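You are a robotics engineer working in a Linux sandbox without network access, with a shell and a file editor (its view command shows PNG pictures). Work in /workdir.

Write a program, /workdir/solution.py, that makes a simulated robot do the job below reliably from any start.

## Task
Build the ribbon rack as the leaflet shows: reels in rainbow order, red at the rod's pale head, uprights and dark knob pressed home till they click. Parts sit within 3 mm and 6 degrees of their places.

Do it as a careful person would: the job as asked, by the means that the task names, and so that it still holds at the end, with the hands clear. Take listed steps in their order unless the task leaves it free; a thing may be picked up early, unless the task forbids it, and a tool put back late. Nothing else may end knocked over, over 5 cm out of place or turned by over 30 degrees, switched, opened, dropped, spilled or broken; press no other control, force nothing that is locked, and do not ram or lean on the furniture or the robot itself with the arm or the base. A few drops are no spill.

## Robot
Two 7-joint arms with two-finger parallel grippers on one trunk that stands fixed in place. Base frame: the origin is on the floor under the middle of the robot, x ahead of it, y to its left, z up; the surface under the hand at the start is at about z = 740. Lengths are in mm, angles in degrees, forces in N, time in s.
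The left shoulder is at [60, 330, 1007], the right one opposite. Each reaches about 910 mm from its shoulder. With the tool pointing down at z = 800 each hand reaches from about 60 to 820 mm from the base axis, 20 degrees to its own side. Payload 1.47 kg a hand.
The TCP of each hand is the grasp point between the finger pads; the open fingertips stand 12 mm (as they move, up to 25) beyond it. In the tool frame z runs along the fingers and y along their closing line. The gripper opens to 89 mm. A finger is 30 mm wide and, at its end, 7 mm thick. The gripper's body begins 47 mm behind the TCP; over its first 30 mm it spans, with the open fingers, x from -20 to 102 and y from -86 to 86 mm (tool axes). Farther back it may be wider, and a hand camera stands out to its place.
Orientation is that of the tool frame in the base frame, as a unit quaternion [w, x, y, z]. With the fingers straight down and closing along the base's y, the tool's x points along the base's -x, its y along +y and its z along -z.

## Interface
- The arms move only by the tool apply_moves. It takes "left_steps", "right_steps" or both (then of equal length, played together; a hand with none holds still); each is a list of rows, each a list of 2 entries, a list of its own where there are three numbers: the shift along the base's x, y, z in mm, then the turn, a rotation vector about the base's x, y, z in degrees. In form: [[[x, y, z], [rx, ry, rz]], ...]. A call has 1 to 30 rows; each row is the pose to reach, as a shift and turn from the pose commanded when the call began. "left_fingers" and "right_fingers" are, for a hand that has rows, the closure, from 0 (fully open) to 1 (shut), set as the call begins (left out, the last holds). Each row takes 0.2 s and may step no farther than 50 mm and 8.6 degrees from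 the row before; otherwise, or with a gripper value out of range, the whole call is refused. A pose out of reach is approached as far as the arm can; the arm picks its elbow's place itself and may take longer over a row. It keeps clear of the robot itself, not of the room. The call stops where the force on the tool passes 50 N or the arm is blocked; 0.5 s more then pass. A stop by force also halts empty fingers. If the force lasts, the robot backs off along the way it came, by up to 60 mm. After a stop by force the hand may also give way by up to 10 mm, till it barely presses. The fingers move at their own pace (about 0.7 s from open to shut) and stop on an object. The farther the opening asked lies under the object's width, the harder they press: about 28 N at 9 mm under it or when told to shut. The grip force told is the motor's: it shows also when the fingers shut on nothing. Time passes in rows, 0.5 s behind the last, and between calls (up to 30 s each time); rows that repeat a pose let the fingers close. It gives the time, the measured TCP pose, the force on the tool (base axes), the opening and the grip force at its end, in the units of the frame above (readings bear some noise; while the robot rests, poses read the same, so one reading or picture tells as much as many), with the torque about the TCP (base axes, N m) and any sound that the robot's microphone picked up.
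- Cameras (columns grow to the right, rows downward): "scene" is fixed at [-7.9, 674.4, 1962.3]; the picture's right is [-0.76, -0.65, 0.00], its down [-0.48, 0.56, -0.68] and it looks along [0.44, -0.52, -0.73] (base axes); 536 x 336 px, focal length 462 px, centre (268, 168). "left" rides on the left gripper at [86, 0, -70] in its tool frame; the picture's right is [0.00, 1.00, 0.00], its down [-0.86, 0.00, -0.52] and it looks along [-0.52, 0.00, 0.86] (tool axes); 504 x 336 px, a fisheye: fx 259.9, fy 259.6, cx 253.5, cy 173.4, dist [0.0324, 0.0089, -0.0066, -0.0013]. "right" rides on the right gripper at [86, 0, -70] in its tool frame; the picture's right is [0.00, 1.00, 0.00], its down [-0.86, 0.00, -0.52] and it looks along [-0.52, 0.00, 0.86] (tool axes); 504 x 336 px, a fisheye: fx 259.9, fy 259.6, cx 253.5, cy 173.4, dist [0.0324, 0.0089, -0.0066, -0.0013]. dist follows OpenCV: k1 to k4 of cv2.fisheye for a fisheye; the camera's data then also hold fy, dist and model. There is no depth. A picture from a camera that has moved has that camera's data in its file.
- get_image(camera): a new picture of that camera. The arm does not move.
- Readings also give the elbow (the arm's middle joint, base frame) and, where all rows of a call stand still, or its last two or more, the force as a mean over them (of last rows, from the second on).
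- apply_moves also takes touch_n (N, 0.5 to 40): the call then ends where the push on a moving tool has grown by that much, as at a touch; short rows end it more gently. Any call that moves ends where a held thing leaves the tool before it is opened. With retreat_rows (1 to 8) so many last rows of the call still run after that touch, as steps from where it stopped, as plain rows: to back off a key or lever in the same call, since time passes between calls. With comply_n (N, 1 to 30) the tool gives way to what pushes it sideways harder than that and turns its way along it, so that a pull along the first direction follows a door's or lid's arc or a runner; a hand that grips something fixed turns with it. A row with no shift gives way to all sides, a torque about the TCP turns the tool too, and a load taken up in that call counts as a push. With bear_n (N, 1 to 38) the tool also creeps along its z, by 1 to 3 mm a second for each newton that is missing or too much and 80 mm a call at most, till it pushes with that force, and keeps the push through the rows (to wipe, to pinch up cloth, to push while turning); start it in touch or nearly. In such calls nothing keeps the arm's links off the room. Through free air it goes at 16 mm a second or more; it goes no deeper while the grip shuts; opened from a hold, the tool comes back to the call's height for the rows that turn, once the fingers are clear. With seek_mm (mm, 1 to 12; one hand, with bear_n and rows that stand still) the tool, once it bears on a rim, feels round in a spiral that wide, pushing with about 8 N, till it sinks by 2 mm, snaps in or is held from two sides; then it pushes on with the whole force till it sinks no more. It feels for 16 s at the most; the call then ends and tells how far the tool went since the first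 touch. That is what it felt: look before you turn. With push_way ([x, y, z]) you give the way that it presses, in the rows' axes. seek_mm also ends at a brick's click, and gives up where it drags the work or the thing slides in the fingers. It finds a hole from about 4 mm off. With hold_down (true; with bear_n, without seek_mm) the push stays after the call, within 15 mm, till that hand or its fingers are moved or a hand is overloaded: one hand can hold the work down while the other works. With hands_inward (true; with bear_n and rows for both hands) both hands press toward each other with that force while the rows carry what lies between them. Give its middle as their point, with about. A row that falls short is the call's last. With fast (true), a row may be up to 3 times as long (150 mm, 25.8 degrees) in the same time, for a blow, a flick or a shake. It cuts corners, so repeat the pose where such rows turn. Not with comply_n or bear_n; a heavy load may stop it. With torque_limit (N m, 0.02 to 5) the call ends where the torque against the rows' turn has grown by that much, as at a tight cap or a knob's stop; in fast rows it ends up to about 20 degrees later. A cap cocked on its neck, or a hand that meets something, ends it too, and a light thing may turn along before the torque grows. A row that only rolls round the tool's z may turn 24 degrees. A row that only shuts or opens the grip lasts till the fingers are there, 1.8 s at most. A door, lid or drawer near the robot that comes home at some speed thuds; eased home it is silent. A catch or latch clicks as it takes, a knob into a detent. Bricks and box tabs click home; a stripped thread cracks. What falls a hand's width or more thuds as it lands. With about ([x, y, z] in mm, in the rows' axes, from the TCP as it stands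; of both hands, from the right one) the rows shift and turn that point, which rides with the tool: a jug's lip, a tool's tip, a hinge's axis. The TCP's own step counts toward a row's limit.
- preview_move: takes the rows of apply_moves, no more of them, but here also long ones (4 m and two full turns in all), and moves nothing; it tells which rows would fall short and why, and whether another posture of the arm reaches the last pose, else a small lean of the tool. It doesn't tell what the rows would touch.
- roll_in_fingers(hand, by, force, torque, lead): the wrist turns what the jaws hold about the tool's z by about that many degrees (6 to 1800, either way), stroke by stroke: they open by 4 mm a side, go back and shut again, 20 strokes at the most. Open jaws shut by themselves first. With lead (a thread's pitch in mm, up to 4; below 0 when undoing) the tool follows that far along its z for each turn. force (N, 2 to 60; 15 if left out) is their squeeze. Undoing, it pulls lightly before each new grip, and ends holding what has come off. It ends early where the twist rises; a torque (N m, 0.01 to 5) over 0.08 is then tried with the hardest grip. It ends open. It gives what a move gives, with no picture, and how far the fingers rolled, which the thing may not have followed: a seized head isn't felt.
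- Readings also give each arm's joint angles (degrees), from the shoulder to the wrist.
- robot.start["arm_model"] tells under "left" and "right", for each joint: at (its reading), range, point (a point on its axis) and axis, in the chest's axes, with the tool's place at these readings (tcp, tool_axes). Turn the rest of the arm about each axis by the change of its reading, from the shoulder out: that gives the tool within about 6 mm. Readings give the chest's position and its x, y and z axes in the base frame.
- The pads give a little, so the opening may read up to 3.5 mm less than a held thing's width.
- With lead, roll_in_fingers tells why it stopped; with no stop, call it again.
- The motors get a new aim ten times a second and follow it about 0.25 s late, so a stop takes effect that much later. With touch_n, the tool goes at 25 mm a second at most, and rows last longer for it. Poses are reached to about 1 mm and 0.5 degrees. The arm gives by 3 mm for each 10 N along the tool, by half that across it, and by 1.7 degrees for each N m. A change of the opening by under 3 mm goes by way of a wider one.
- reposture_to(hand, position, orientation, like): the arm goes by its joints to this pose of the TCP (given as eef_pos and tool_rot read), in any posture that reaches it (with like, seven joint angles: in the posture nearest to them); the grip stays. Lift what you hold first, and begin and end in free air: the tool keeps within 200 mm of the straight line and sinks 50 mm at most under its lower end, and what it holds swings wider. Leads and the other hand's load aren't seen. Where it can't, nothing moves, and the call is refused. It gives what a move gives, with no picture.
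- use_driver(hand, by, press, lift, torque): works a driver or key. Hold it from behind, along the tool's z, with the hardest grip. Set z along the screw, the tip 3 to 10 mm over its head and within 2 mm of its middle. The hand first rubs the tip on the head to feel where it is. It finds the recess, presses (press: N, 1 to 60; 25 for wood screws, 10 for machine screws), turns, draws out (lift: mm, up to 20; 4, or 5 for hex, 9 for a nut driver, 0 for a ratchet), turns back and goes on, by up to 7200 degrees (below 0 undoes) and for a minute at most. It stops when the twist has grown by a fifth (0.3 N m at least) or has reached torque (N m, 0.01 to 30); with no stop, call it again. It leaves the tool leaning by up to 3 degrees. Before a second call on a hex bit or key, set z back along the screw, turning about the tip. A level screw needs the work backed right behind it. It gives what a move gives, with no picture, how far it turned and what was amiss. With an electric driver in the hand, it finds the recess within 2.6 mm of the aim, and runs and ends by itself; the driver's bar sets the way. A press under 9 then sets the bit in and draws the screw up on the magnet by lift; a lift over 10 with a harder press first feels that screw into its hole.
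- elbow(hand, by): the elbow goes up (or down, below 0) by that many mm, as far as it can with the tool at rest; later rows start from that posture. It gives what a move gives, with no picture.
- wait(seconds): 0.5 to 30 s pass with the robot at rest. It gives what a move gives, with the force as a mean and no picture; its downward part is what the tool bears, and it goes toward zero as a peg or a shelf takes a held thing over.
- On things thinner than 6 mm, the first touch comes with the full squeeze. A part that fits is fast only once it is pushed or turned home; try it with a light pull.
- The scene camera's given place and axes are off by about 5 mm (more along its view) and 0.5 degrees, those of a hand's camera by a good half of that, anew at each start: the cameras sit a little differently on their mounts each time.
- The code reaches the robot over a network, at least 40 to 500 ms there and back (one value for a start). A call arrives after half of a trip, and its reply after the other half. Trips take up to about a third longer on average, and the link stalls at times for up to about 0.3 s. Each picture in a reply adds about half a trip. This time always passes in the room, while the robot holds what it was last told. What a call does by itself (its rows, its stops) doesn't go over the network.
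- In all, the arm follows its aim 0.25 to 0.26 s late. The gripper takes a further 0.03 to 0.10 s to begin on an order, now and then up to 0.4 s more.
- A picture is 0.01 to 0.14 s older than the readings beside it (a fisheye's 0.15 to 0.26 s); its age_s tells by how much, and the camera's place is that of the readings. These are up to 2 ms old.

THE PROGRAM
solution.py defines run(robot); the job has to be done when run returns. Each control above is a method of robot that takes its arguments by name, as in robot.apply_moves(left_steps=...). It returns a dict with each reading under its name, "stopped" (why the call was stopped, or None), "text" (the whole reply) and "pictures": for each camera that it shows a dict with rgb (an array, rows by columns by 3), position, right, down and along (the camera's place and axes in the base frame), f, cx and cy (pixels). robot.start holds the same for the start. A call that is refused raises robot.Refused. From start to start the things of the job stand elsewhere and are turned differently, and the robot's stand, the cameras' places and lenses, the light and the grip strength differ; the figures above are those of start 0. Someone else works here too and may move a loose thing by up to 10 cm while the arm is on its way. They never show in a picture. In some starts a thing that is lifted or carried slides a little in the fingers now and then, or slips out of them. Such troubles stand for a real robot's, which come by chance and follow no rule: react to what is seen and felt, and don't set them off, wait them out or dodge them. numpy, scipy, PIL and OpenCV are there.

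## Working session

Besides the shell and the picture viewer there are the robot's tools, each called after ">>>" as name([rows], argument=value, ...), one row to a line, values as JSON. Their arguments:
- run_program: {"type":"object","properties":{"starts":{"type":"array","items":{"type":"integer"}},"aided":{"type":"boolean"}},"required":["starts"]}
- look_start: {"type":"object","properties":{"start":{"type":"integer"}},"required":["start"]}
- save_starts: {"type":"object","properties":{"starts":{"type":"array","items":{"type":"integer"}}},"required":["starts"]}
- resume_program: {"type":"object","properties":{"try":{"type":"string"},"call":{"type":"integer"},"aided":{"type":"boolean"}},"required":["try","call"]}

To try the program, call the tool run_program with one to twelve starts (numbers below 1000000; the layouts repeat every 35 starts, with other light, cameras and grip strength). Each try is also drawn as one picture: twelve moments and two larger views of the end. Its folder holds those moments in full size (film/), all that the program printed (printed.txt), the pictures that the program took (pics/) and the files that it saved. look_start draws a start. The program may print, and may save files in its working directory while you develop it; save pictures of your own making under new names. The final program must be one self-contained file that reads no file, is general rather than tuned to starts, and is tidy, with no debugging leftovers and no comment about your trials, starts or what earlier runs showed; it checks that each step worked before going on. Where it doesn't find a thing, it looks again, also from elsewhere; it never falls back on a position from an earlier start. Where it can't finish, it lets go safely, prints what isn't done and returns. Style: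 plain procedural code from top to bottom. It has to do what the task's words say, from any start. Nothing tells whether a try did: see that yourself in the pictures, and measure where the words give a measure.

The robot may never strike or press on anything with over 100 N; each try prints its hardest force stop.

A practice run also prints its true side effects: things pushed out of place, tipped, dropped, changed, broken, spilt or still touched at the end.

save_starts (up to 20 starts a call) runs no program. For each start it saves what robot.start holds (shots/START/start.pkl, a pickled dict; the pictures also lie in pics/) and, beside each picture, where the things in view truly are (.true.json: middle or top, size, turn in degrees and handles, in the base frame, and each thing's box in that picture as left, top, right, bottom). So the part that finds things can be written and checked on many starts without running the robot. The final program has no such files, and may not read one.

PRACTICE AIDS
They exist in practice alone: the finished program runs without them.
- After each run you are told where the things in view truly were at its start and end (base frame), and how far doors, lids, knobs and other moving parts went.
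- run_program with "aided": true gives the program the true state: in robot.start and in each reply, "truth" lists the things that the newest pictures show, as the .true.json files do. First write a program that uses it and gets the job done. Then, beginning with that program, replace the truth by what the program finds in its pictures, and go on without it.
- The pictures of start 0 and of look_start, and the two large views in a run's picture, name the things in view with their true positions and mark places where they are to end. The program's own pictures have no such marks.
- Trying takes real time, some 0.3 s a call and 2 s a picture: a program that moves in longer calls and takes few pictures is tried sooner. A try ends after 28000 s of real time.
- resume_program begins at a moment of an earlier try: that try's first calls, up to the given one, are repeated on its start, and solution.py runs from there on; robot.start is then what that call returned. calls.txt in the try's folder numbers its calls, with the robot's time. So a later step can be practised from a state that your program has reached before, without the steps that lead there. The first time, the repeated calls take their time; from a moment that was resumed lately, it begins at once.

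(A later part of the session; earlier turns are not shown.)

View /workdir/v/a.png

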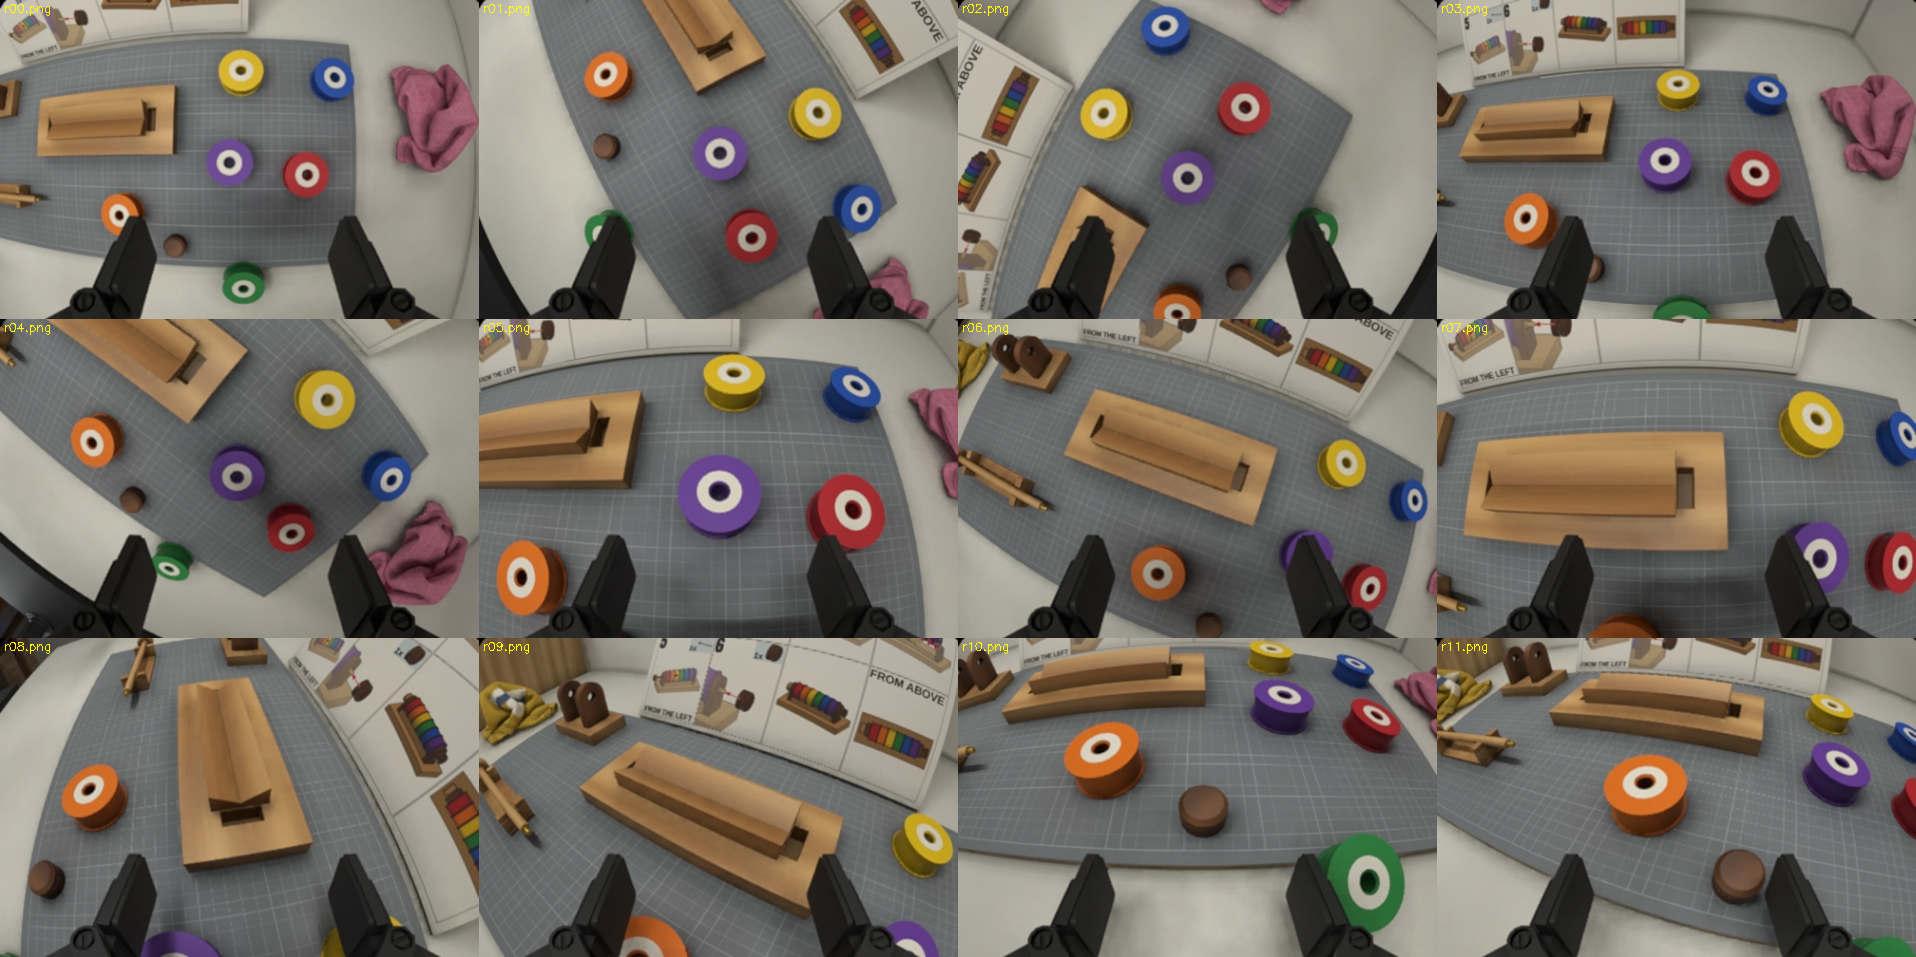

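View /workdir/v/b.png

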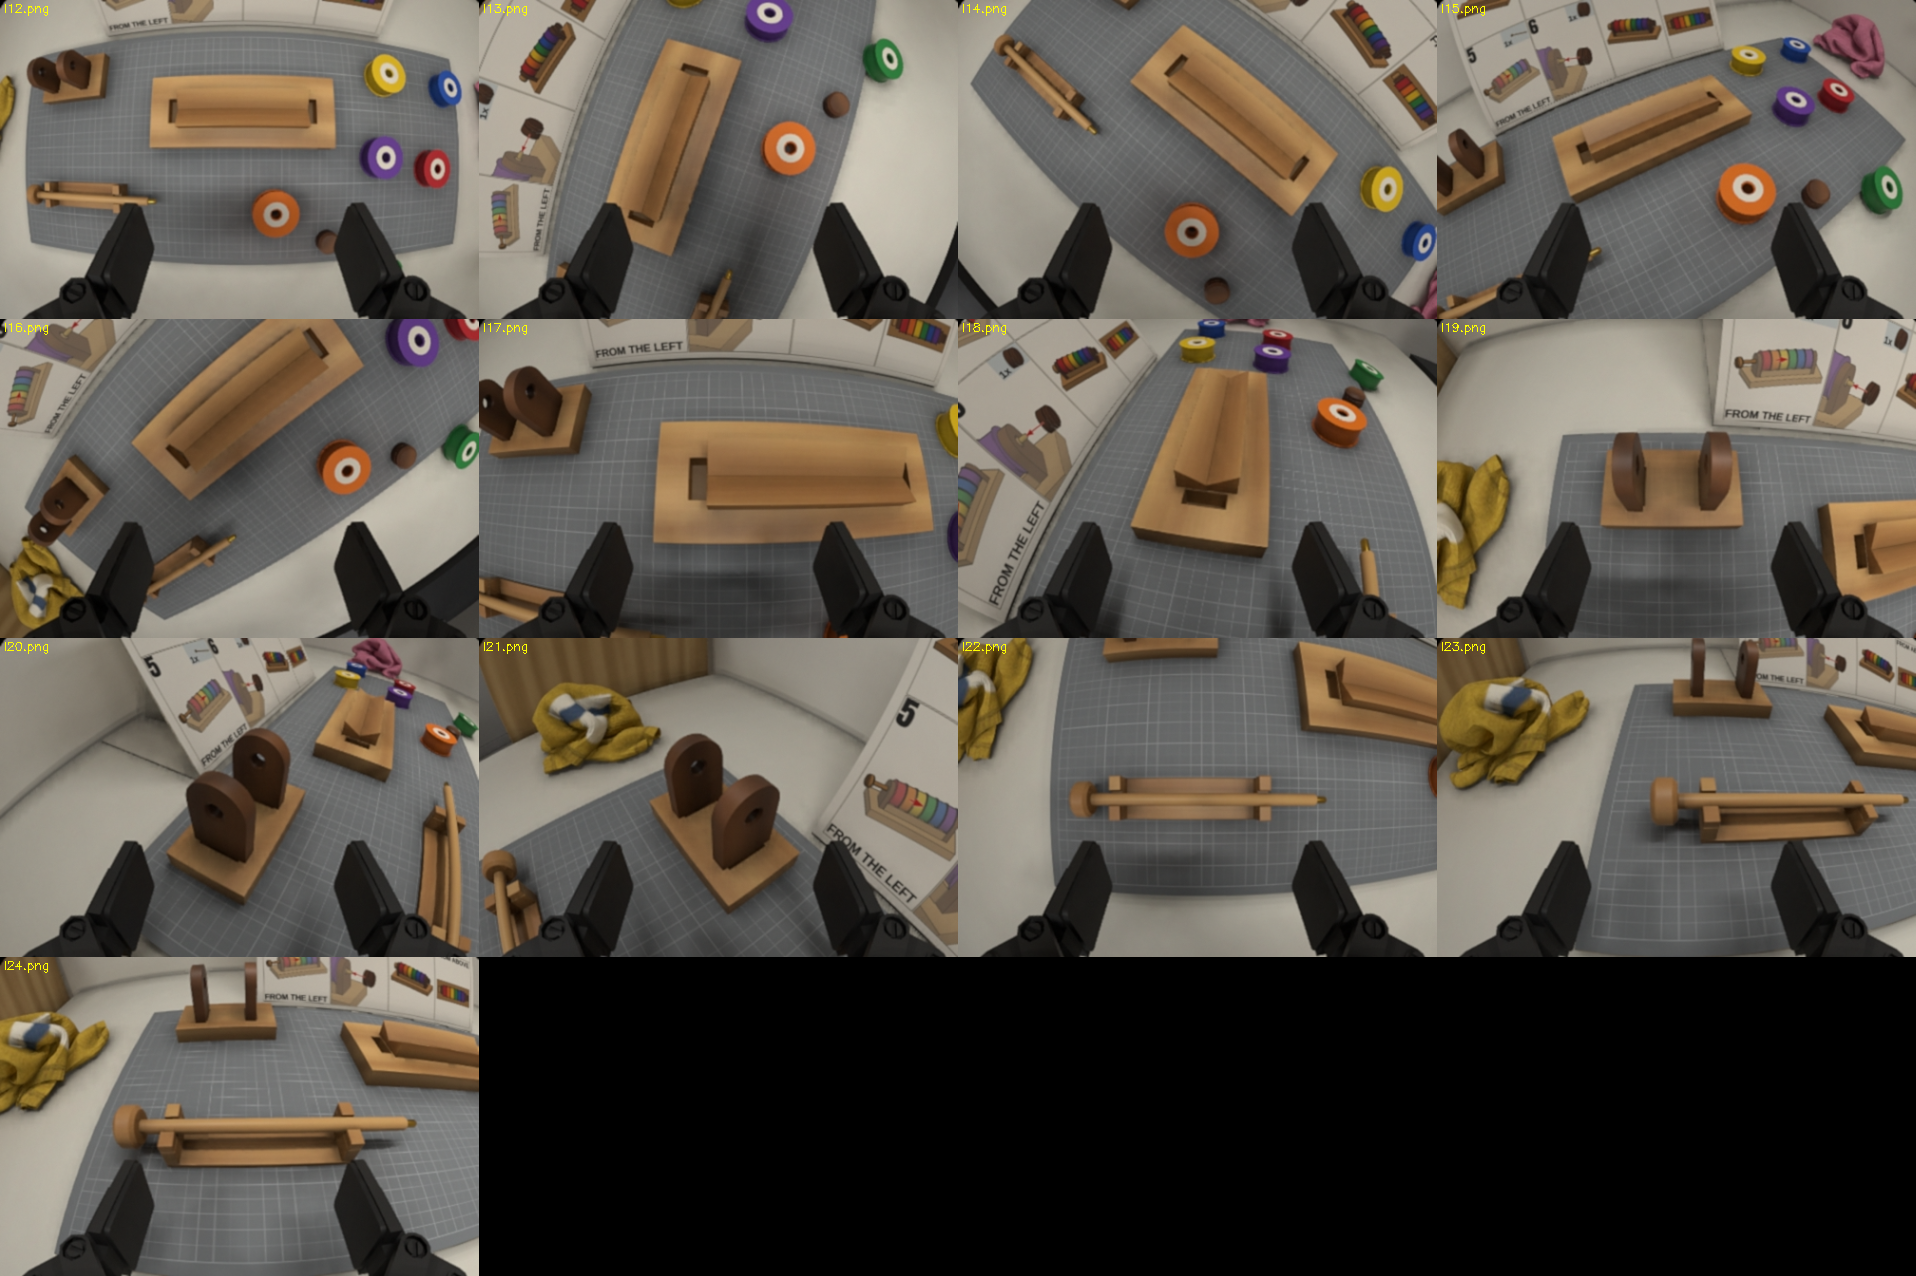

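View /workdir/runs/005_start8/film.png

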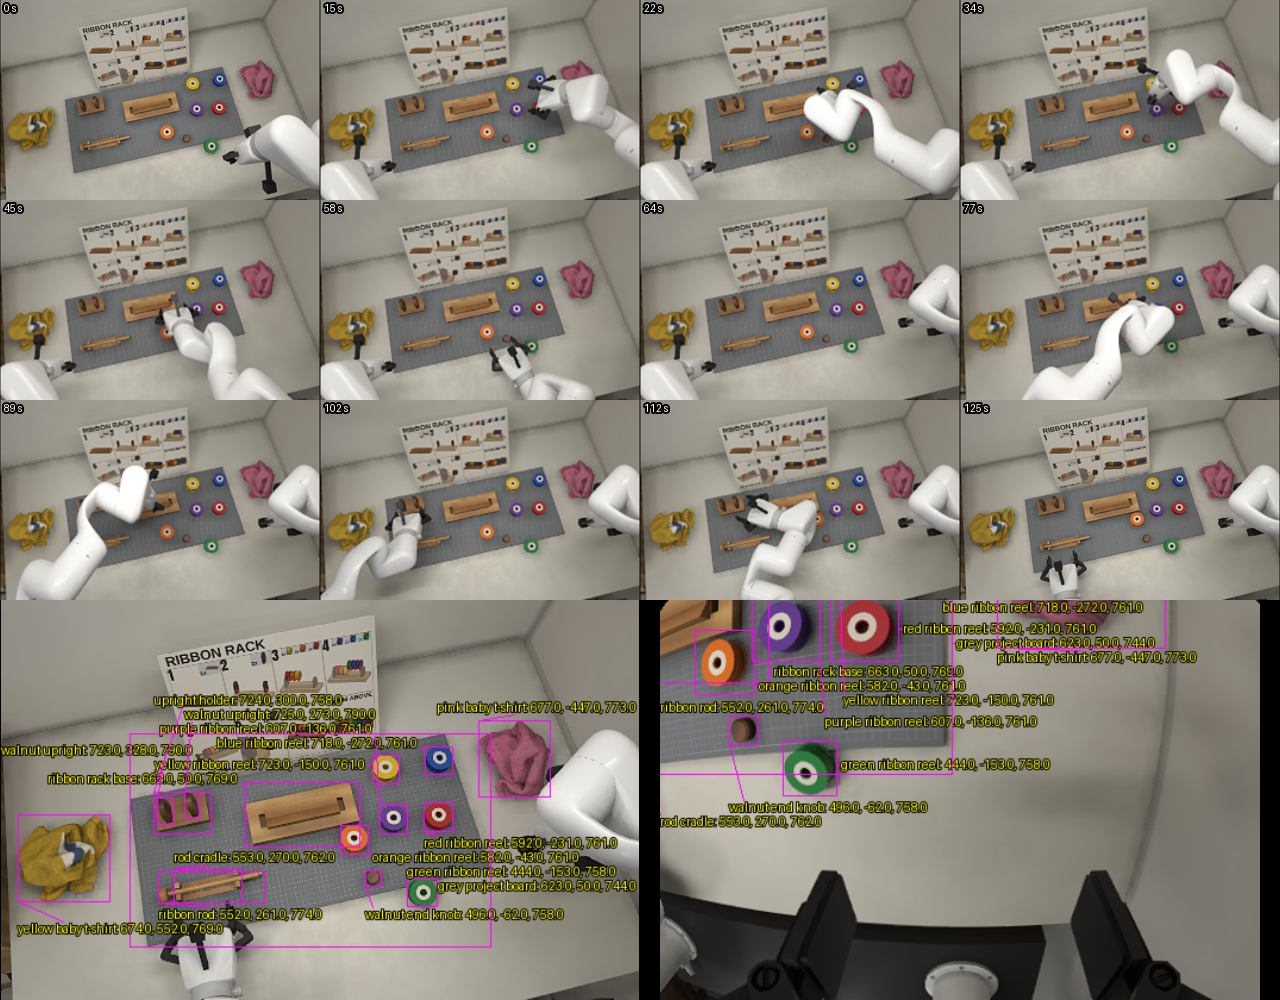

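```bash
cd /workdir; cat > tools/vis0.py <<'E'
import numpy as np, cv2, pickle, glob
from scipy.spatial.transform import Rotation as Rot
from scipy.optimize import least_squares
from scipy.ndimage import map_coordinates
np.set_printoptions(precision=2,suppress=True,linewidth=170)
def cam(p,m=np.zeros(6)):
    A=np.array([p['right'],p['down'],p['along']]).T
    u,_,v=np.linalg.svd(A);A=u@v
    return p['position']+A@m[:3], A@Rot.from_rotvec(np.radians(m[3:6])).as_matrix()
def proj(p,P,m=np.zeros(6)):
    c,A=cam(p,m); X=(np.atleast_2d(P)-c)@A
    r=np.hypot(X[:,0],X[:,1])+1e-9; t=np.arctan2(r,X[:,2]); k=p['dist']
    d=t*(1+k[0]*t**2+k[1]*t**4+k[2]*t**6+k[3]*t**8)/r
    e=m[6:9] if len(m)>6 else np.zeros(3)
    return np.c_[p['f']*(1+e[0]/100)*d*X[:,0]+p['cx']+e[1],p['fy']*(1+e[0]/100)*d*X[:,1]+p['cy']+e[2]]
def find(img,uv,n,w):
    s=np.arange(-w-1,w+1.01,0.25)
    Q=uv[:,None]+n[:,None]*s[None,:,None]
    V=np.stack([map_coordinates(img[...,c].astype(float),[Q[...,1],Q[...,0]],order=1,mode='nearest') for c in range(3)],-1)
    G=np.linalg.norm(V[:,8:]-V[:,:-8],axis=2); s=s[4:-4]
    i=np.clip(np.argmax(G*(1-0.3*np.abs(s)/w),1),0,len(s)-1); a=np.arange(len(uv))
    W=np.exp(-0.5*((s[None]-s[i][:,None])/1.0)**2)*G**2
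    off=(W*s).sum(1)/(W.sum(1)+1e-9)
    return off,G[a,i]*((i>0)&(i<len(s)-1))
def circ(c,ax,r,n=40):
    ax=np.array(ax,float)/np.linalg.norm(ax); u=np.cross(ax,[1,0.01,0]);u/=np.linalg.norm(u);v=np.cross(ax,u)
    a=np.arange(n)*2*np.pi/n
    return c+r*(np.outer(np.cos(a),u)+np.outer(np.sin(a),v)), np.outer(-np.sin(a),u)+np.outer(np.cos(a),v)
def fingers(uv):
    return (uv[:,1]>208)&((np.abs(uv[:,0]-100)<70)|(np.abs(uv[:,0]-410)<70))
def fit(views,model,x0,ws=(6,4,3,2,2),prior=None,minG=15):
    x=np.array(x0,float)
    for w in ws:
        obs=[]
        for i,p in enumerate(views):
            P,T,ok,m=model(x,i)
            uv=proj(p,P,m); t=proj(p,P+0.2*T,m)-uv; t/=np.linalg.norm(t,axis=1)[:,None]+1e-12; n=np.c_[t[:,1],-t[:,0]]
            off,g=find(p['rgb'],uv,n,w)
            ok=ok&(g>minG)&(uv[:,0]>5)&(uv[:,0]<499)&(uv[:,1]>5)&(uv[:,1]<331)&~fingers(uv)
            obs.append((ok,(uv+n*off[:,None])[ok],n[ok]))
        def res(x,split=False):
            o=[]
            for i,(p,(ok,q,n)) in enumerate(zip(views,obs)):
                P,T,_,m=model(x,i,False); o.append(((proj(p,P[ok],m)-q)*n).sum(1))
            if split: return o
            return np.concatenate(o+([prior(x)] if prior else []))
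        s=least_squares(res,x,loss='cauchy',f_scale=max(0.3,w/8),max_nfev=8,x_scale='jac'); x=s.x
    return x,res(x,True),obs
E
cat > tools/cal0.py <<'E'
import sys; sys.path.insert(0,'tools')
from vis0 import *
for pat in ['r','l']:
  V=[pickle.load(open(f,'rb'))[0] for f in sorted(glob.glob(f'runs/005_start8/{pat}??.pkl'))][:(12 if pat=='r' else 9)]
  C=np.array([[592,-231,774],[538,10,774],[723,-150,774],[718,-272,774],[607,-136,774]],float)
  for nm in (6,9):
    def model(x,i,vis=True):
        Ps=[circ(x[10+3*k:13+3*k],[0,0,1],x[9],24) for k in range(5)]
        P=np.concatenate([a for a,b in Ps]);T=np.concatenate([b for a,b in Ps])
        return P,T,np.linalg.norm(P-V[i]['position'],axis=1)<380,x[:nm]
    x,r,obs=fit(V,model,np.r_[np.zeros(9),14,C.ravel()],ws=(4,3,2,2),prior=lambda x:np.r_[x[:9]*.01,(x[10:]-C.ravel())*.001],minG=40)
    print(pat,x[:10]);print((x[10:].reshape(-1,3)-C).round(2).tolist());print([f'{np.median(np.abs(a))*1.48:.2f}/{len(a)}' for a in r])
E
python3 tools/cal0.py
```

```text
r [ 0.03 -3.93  1.34 -0.14 -0.12 -0.06 -0.   -0.   -0.   15.19]
[[0.4, -1.14, 0.51], [0.26, -1.26, 0.16], [0.33, -1.09, 0.51], [0.56, -1.08, 0.35], [0.35, -1.19, 0.37]]
['0.06/96', '0.08/100', '0.07/109', '0.10/96', '0.11/120', '0.11/89', '0.16/60', '0.10/58', '0.11/26', '0.21/22', '0.14/100', '0.09/75']
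r [-0.   -3.88  1.25 -0.16 -0.16 -0.06  0.03 -0.24  0.11 15.19]
[[0.4, -1.15, 0.49], [0.24, -1.25, 0.16], [0.33, -1.1, 0.49], [0.57, -1.09, 0.33], [0.33, -1.18, 0.36]]
['0.07/96', '0.08/100', '0.07/109', '0.10/96', '0.10/120', '0.11/89', '0.16/60', '0.09/57', '0.10/26', '0.21/22', '0.14/99', '0.09/75']
l [ 0.  0.  0.  0.  0.  0.  0.  0.  0. 14.]
[[0.0, 0.0, 0.0], [0.0, 0.0, 0.0], [0.0, 0.0, 0.0], [0.0, 0.0, 0.0], [0.0, 0.0, 0.0]]
['1.32/28', '1.57/17', '0.87/21', '1.48/18', '1.38/22', '1.01/4', '1.22/13', 'nan/0', 'nan/0']
l [ 0.  0.  0.  0.  0.  0.  0.  0.  0. 14.]
[[0.0, 0.0, 0.0], [0.0, 0.0, 0.0], [0.0, 0.0, 0.0], [0.0, 0.0, 0.0], [0.0, 0.0, 0.0]]
['1.32/28', '1.57/17', '0.87/21', '1.48/18', '1.38/22', '1.01/4', '1.22/13', 'nan/0', 'nan/0']
numpy/_core/fromnumeric.py:3860: RuntimeWarning: Mean of empty slice.
  return _methods._mean(a, axis=axis, dtype=dtype,
numpy/_core/_methods.py:144: RuntimeWarning: invalid value encountered in scalar divide
  ret = ret.dtype.type(ret / rcount)
```

```bash
cd /workdir; cat > tools/crop.py <<'E'
import sys,cv2,numpy as np
def crops(items,out,cols=3,size=600,gamma=1.0):
    T=[]
    for f,cx,cy,r in items:
        im=cv2.imread(f) if isinstance(f,str) else f
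        s=size/(2*r); M=np.array([[s,0,-(cx-r)*s],[0,s,-(cy-r*.75)*s]])
        c=cv2.warpAffine(im,M,(size,int(size*.75)),flags=cv2.INTER_CUBIC)
        T.append((255*(c/255.)**gamma).astype(np.uint8))
    while len(T)%cols: T.append(T[0]*0)
    cv2.imwrite(out,np.vstack([np.hstack(T[i:i+cols]) for i in range(0,len(T),cols)]))
E
python3 - <<'E'
import sys; sys.path.insert(0,'tools')
from crop import *
d='runs/005_start8/'
crops([(d+'l18.png',255,190,80),(d+'l17.png',240,170,70),(d+'l20.png',255,180,100),(d+'l23.png',260,175,60),(d+'r10.png',260,180,45),(d+'r11.png',220,165,60),(d+'l22.png',350,170,50),(d+'r09.png',310,215,80),(d+'l19.png',245,160,90)],'v/a.png',gamma=0.7)
E
```

```text
(no output)
```

View /workdir/v/a.png

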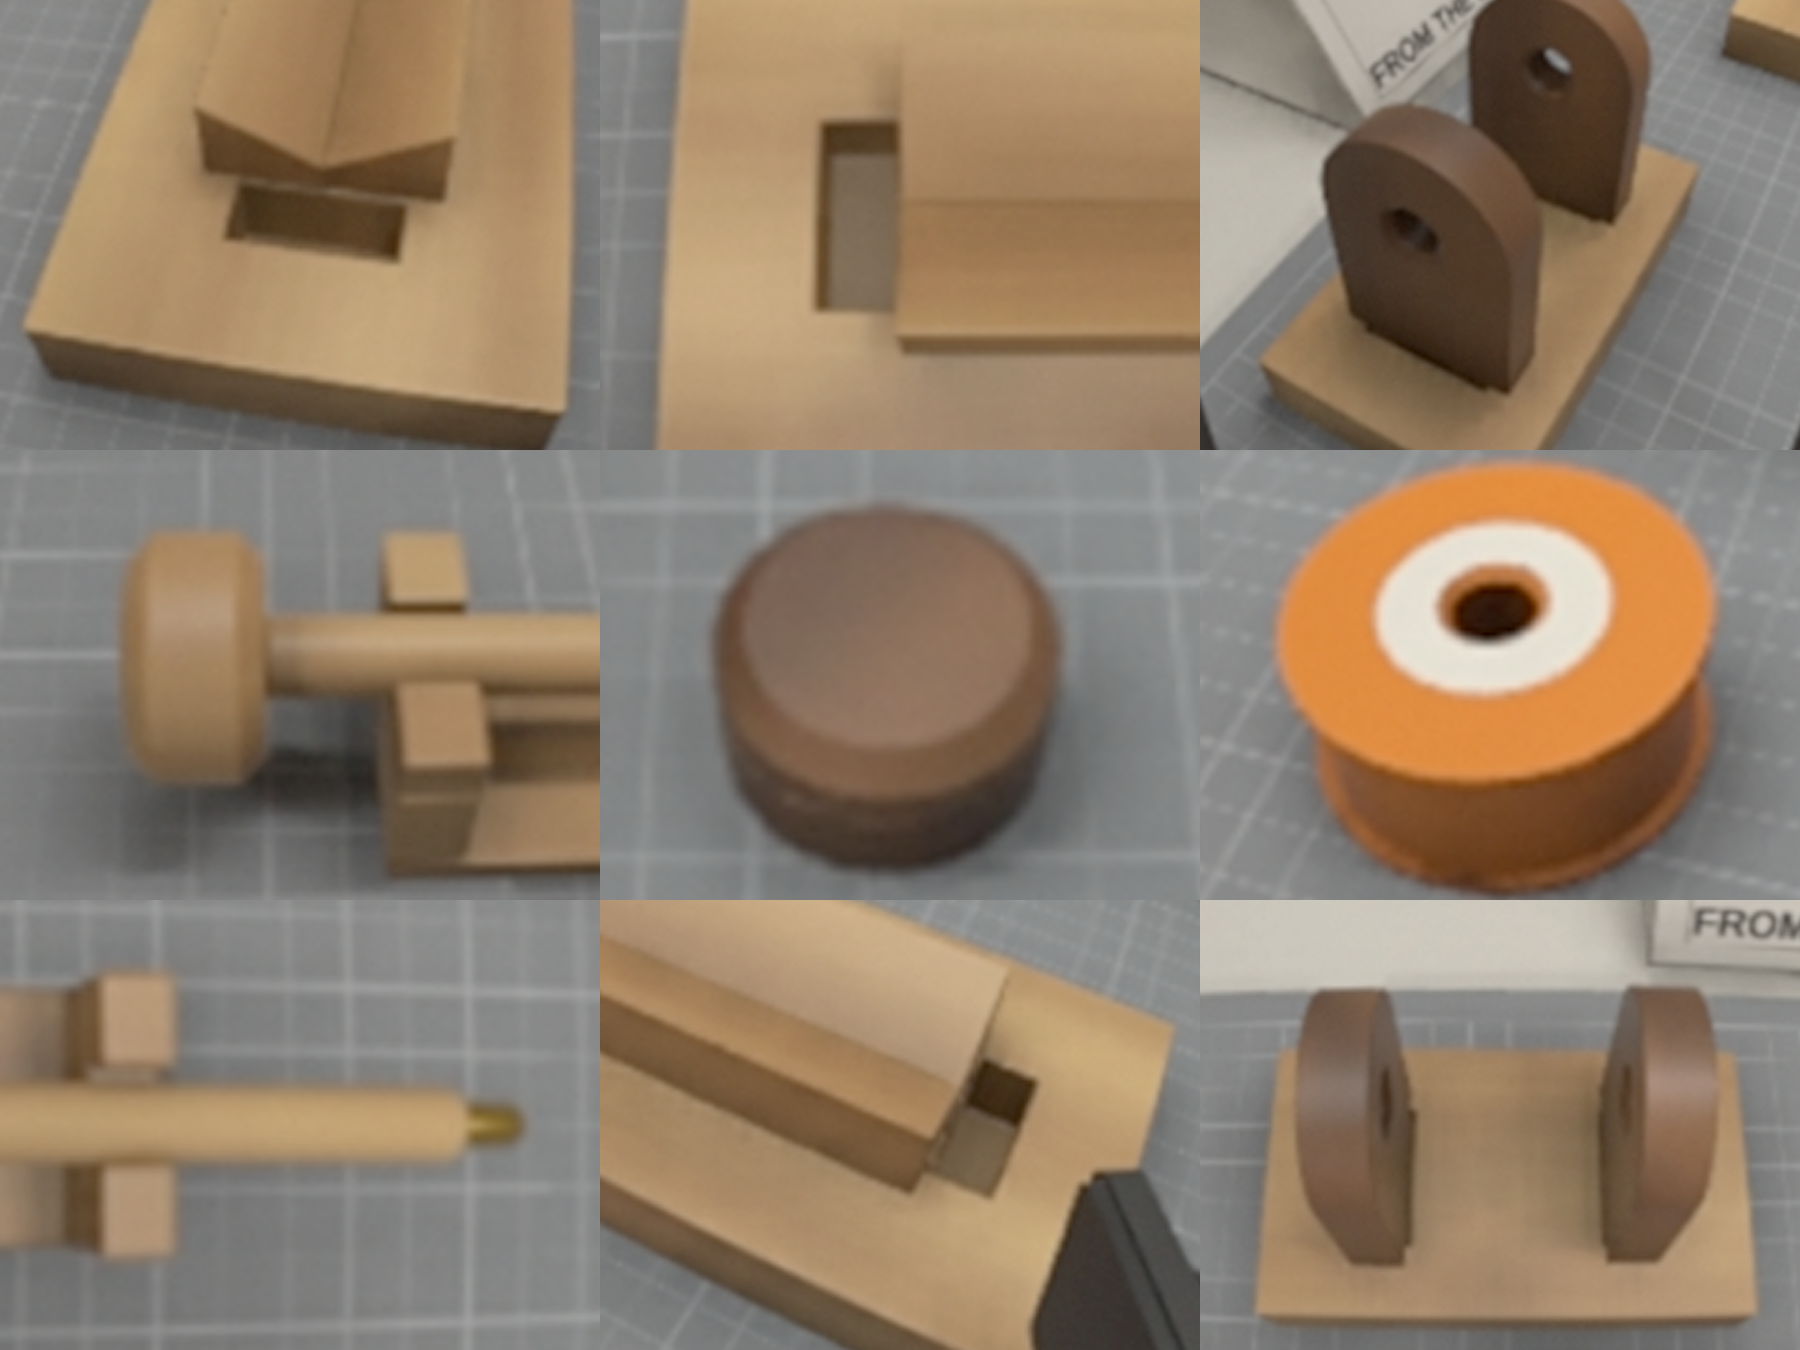

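```bash
cd /workdir; python3 - <<'E'
import re
s=open('tools/vis0.py').read()
s=s.replace("s=least_squares(res,x,loss='cauchy',f_scale=max(0.3,w/8),max_nfev=8,x_scale='jac'); x=s.x","""for it in range(3):
            r=res(x); J=np.stack([(res(x+1e-3*e)-r)/1e-3 for e in np.eye(len(x))],1)
            W=1/(1+(r/max(0.3,w/6))**2); x=x-np.linalg.solve(J.T@(J*W[:,None])+1e-3*np.eye(len(x)),J.T@(W*r))""")
s+='''
def seg(a,b,n):
    a=np.array(a,float);b=np.array(b,float);t=(np.arange(n)+.5)/n
    return a+np.outer(t,b-a),np.tile((b-a)/np.linalg.norm(b-a),(n,1))
def hidden(P,c,boxes):
    h=np.zeros(len(P),bool);D=c-P
    for lo,hi in boxes:
        a=(np.array(lo)+.4-P)/D;b=(np.array(hi)-.4-P)/D
        t0=np.minimum(a,b).max(1);t1=np.maximum(a,b).min(1)
        h|=(t1>np.maximum(t0,0))
    return h
def show(views,model,x,out,idx,r=90,cols=3):
    from crop import crops
    T=[]
    for i in idx:
        P,_,ok,m=model(x,i); uv=proj(views[i],P[ok],m); im=cv2.resize(views[i]['rgb'][:,:,::-1],None,fx=4,fy=4,interpolation=cv2.INTER_CUBIC)
        for u in uv: cv2.circle(im,tuple(np.round((u+.5)*4-.5).astype(int).tolist()),2,(0,255,0),-1)
        c=np.median(uv,0)*4; T.append((im,c[0],c[1],r*4))
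    crops(T,out,cols,gamma=.7)
'''
open('tools/vis0.py','w').write(s)
E
cat > tools/cal1.py <<'E'
import sys; sys.path.insert(0,'tools')
from vis0 import *
M={}
for pat in ['r','l']:
  V=[pickle.load(open(f,'rb'))[0] for f in sorted(glob.glob(f'runs/005_start8/{pat}??.pkl'))][:(12 if pat=='r' else 7)]
  C=np.array([[592,-231,774],[538,10,774],[723,-150,774],[718,-272,774],[607,-136,774]],float)
  def model(x,i,vis=True):
        Ps=[circ(x[9+3*k:12+3*k],[0,0,1],r,24) for k in range(5) for r in x[6:9]]
        P=np.concatenate([a for a,b in Ps]);T=np.concatenate([b for a,b in Ps])
        return P,T,(np.linalg.norm(P-V[i]['position'],axis=1)<380),x[:6]
  x,r,obs=fit(V,model,np.r_[np.zeros(6),15,28,7.5,C.ravel()],ws=(5,4,3,2,2),prior=lambda x:np.r_[x[:6]*.01,(x[9:]-C.ravel())*.001],minG=40)
  print(pat,x[:9]);print((x[9:].reshape(-1,3)-C).round(2).tolist());print([f'{np.median(np.abs(a))*1.48:.2f}/{len(a)}' for a in r]); M[pat]=x[:6]
  names='x y z yaw L W H tl tw th tv s0 s1 sw'.split()
  def model(x,i,vis=True):
        L,W,H,tl,tw,th,tv,s0,s1,sw=x[10:]
        E=[]
        for s in(1,-1):
            for z in(0,H): E+=[seg([-L,s*W,z],[L,s*W,z],20),seg([s*L,-W,z],[s*L,W,z],10)]
            E+=[seg([-tl,s*tw,th],[tl,s*tw,th],14),seg([-tl,s*tw,H],[tl,s*tw,H],14)]
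            E+=[seg([s*s0,-sw,H],[s*s0,sw,H],6),seg([s*s1,-sw,H],[s*s1,sw,H],6)]
            for t in(1,-1): E+=[seg([s*s0,t*sw,H],[s*s1,t*sw,H],4),seg([s*tl,0,tv],[s*tl,t*tw,th],5),seg([s*tl,t*tw,H],[s*tl,t*tw,th],3)]
        E+=[seg([-tl,0,tv],[tl,0,tv],10)]
        P=np.concatenate([a for a,b in E]);T=np.concatenate([b for a,b in E])
        R=Rot.from_euler('z',x[9],degrees=True).as_matrix()
        ok=None
        if vis:
            c=(V[i]['position']-x[6:9])@R
            ok=~hidden(P,c,[([-L,-W,0],[L,W,H])]+[([-tl,s*k*tw/4 if s>0 else -tw,H],[tl,tw if s>0 else -k*tw/4,tv+(th-tv)*k/4]) for s in(1,-1) for k in range(5-1)]+[([-tl,tw-1.5,H],[tl,tw,th]),([-tl,-tw,H],[tl,-tw+1.5,th])])
        return P@R.T+x[6:9],T@R.T,ok,x[:6]
  x,r,obs=fit(V,model,np.r_[M[pat],663,50,749,-90,115,45,20,77,22,39,25,79,93,16],ws=(4,4,3,3,2,2),prior=lambda x:(x[:6]-M[pat])*1,minG=12)
  print(x[:6],dict(zip(names,x[6:].round(2).tolist())));print([f'{np.median(np.abs(a))*1.48:.2f}/{len(a)}' for a in r]); M[pat]=x[:6]
show(V,model,x,'v/a.png',[0,5,6],130)
pickle.dump(M,open('v/M.pkl','wb'))
E
python3 tools/cal1.py 2>&1 | grep -v -i warn
```

```text
r [-0.01 -3.83  1.43 -0.12 -0.11 -0.06 15.2  28.03  6.75]
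[[0.39, -1.16, 0.27], [0.28, -1.24, 0.04], [0.29, -1.09, 0.25], [0.47, -1.0, 0.3], [0.34, -1.16, 0.26]]
['0.08/273', '0.10/269', '0.10/303', '0.14/278', '0.13/329', '0.18/257', '0.20/177', '0.13/176', '0.15/76', '0.26/60', '0.16/277', '0.12/227']
[-0.16 -4.22  1.46 -0.21 -0.1  -0.03] {'x': 663.31, 'y': 48.94, 'z': 749.26, 'yaw': -89.97, 'L': 114.91, 'W': 44.92, 'H': 19.44, 'tl': 77.94, 'tw': 21.86, 'th': 38.19, 'tv': 27.06, 's0': 79.22, 's1': 91.29, 'sw': 15.35}
['0.24/189', '0.28/107', '0.18/29', '0.23/187', '0.34/87', '0.29/137', '0.25/181', '0.29/154', '0.21/144', '0.33/167', '0.26/154', '0.27/156']
l [-3.11  6.88  4.39  0.6   0.41 -1.14 15.54 28.51  6.55]
[[19.65, 49.37, 41.89], [0.69, -2.48, -1.11], [-1.25, 4.2, -0.86], [0.0, 0.0, 0.0], [0.84, 10.14, 4.51]]
['0.25/168', '0.52/100', '0.38/103', '0.55/115', '0.22/108', '0.93/5', '1.07/44']
[-0.9   2.55  6.75 -0.22 -0.08  0.09] {'x': 663.96, 'y': 49.58, 'z': 750.31, 'yaw': -89.97, 'L': 115.0, 'W': 44.86, 'H': 19.13, 'tl': 77.75, 'tw': 21.95, 'th': 37.8, 'tv': 27.29, 's0': 78.57, 's1': 91.28, 'sw': 15.29}
['0.17/168', '0.16/148', '0.14/163', '0.14/188', '0.09/143', '0.16/149', '0.21/141']
```

View /workdir/v/a.png

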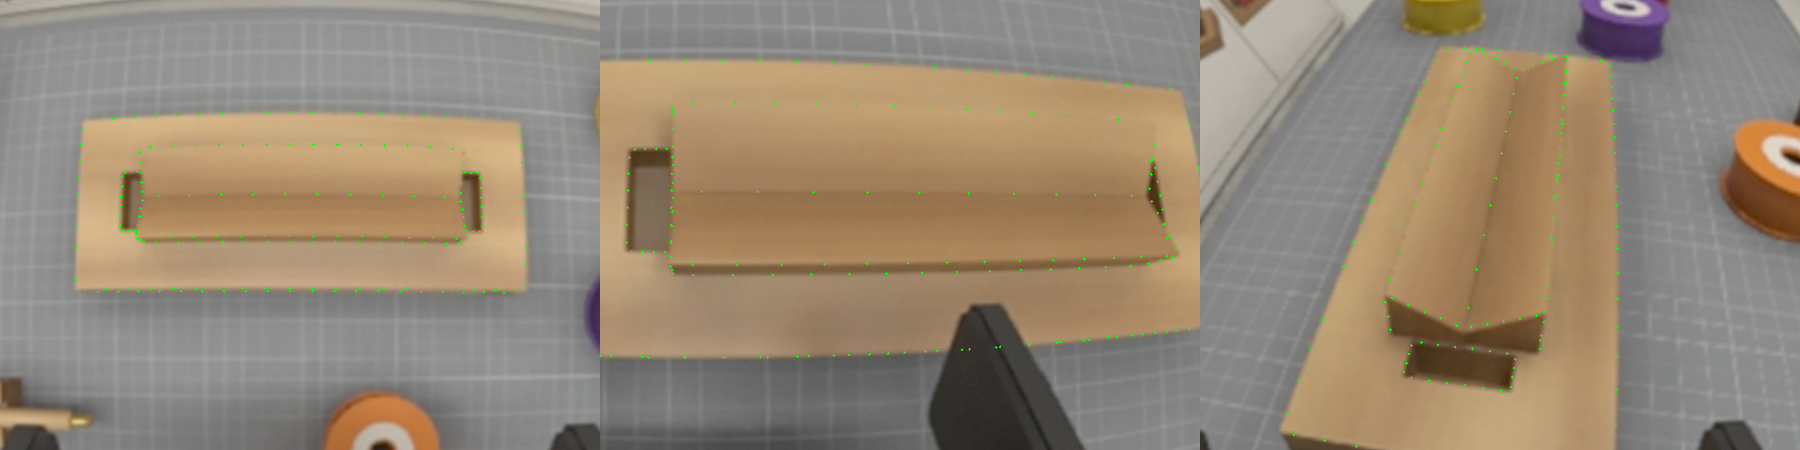

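```bash
cd /workdir; cat > tools/cal2.py <<'E'
import sys; sys.path.insert(0,'tools')
from vis0 import *
M=pickle.load(open('v/M.pkl','rb'))
def L(*n): return [pickle.load(open(f'runs/005_start8/{k}.pkl','rb'))[0] for k in n]
V=L('l19','l20','l21','l17','l16','l15')
def model(x,i,vis=True):
    P=[];T=[];O=[]
    t,w,zh,zt,rh=x[6:11]
    for k in(0,1):
        o=np.array([x[2*k],x[2*k+1],0]); c=V[i]['position']-o
        for s in(1,-1):
            a=np.linspace(0,np.pi,14)
            p=np.c_[w*np.cos(a),a*0+s*t,zt-w+w*np.sin(a)];n=np.c_[np.cos(a),a*0,np.sin(a)]
            P+=[p+o];T+=[np.c_[-np.sin(a),a*0,np.cos(a)]];O+=[(((c-p)*n).sum(1)>0)|(s*(c[1]-s*t)>0)]
            for e in(1,-1):
                p,tt=seg([e*w,s*t,770],[e*w,s*t,zt-w],6);P+=[p+o];T+=[tt];O+=[np.full(6,(e*c[0]>w)|(s*c[1]>t))]
            p,tt=circ([0,s*t,zh],[0,1,0],rh,14);P+=[p+o];T+=[tt];O+=[np.full(14,s*c[1]>40)]
    P=np.concatenate(P);ok=np.concatenate(O)
    if vis: ok&=~hidden(P,V[i]['position'],[([x[2*k]-21,x[2*k+1]-6,760],[x[2*k]+21,x[2*k+1]+6,812]) for k in(0,1)])
    return P,np.concatenate(T),ok,M['l']
x,r,obs=fit(V,model,[724,272,724,328,0,0,6,21,806,827,6],ws=(4,3,2,2),minG=8);print('upright',x,[f'{np.median(np.abs(a))*1.48:.2f}/{len(a)}' for a in r])
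show(V,model,x,'v/a.png',[0,1,2],90)
V=L('l22','l23','l24','l12','l14','l16')
def lathe(c,o,ax,prof,n=8):
    P=[];T=[]
    u=c-o;u=u-ax*(u@ax);d=np.linalg.norm(u);u/=d;v=np.cross(ax,u)
    for s0,s1,r in prof:
        for e in(1,-1):
            k=u*r*r/d+e*v*r*np.sqrt(1-r*r/d/d);p,t=seg(o+ax*s0+k,o+ax*s1+k,n);P+=[p];T+=[t]
    return P,T
def model(x,i,vis=True):
    o=x[:3];ax=np.array([x[3]/100,-1,x[4]/100]);ax/=np.linalg.norm(ax);c=V[i]['position']
    r,rh,rt,h0,s1,s2=x[5:]
    P,T=lathe(c,o,ax,[(25,100,r),(100,s1-3,r),(-h0+3,-3,rh),(s1+2,s2-3,rt)]);O=[np.ones(len(p),bool) for p in P]
    for s,rr,sg in[(-h0,rh-3,-1),(0,rh-2,1),(s1,r-1,1),(s2,rt-1.5,1)]:
        p,t=circ(o+ax*s,ax,rr,16);P+=[p];T+=[t];n=p-o-ax*s
        O+=[(((c-p)*n).sum(1)>0)|(sg*(c-o-ax*s)@ax>0)]
    return np.concatenate(P),np.concatenate(T),np.concatenate(O),M['l']
x,r,obs=fit(V,model,[553,351,775,0,0,5,15,2.5,15,185,196],ws=(4,3,3,2,2),minG=12);print('rod',x,[f'{np.median(np.abs(a))*1.48:.2f}/{len(a)}' for a in r])
show(V,model,x,'v/b.png',[0,1,2],170)
V=L('r10','r11','r08','r04','r01','r02','r00')
def model(x,i,vis=True):
    o=x[:3];ax=np.array([0,0,1.]);c=V[i]['position']
    P=[];T=[];O=[]
    for s,rr,kind in[(0,x[3],0),(-x[4],x[5],0),(-x[6],x[5],1)]:
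        p,t=circ(o+ax*s,ax,rr,24);P+=[p];T+=[t];n=p-o-ax*s
        O+=[(((c-p)*n).sum(1)>0)|(kind==0)]
    return np.concatenate(P),np.concatenate(T),np.concatenate(O),M['r']
x,r,obs=fit(V,model,[496,-63,767,12.5,2.5,15,17],ws=(2,1.5,1.5,1.5),minG=8);print('knob',x,[f'{np.median(np.abs(a))*1.48:.2f}/{len(a)}' for a in r])
show(V,model,x,'v/c.png',[0,1,2],45)
cv2.imwrite('v/a.png',np.vstack([cv2.imread(f'v/{k}.png') for k in 'abc']))
E
python3 tools/cal2.py 2>&1 | grep -v -i warn
```

```text
upright [725.4  272.37 724.38 327.68   0.     0.     5.85  20.67 808.89 828.58   5.18] ['0.36/74', '0.26/110', '0.24/108', '0.97/77', '1.25/49', '0.37/55']
rod [552.96 349.67 774.92  -0.14   0.33   4.65  14.83   2.84  15.9  184.66 194.56] ['0.33/98', '0.28/104', '0.26/100', '0.43/37', '0.63/114', '1.12/65']
knob [496.26 -63.31 768.37  12.41   4.24  15.01  18.22] ['0.26/56', '0.18/47', '0.86/6', '0.15/51', '0.13/56', '0.19/58', '0.18/54']
```

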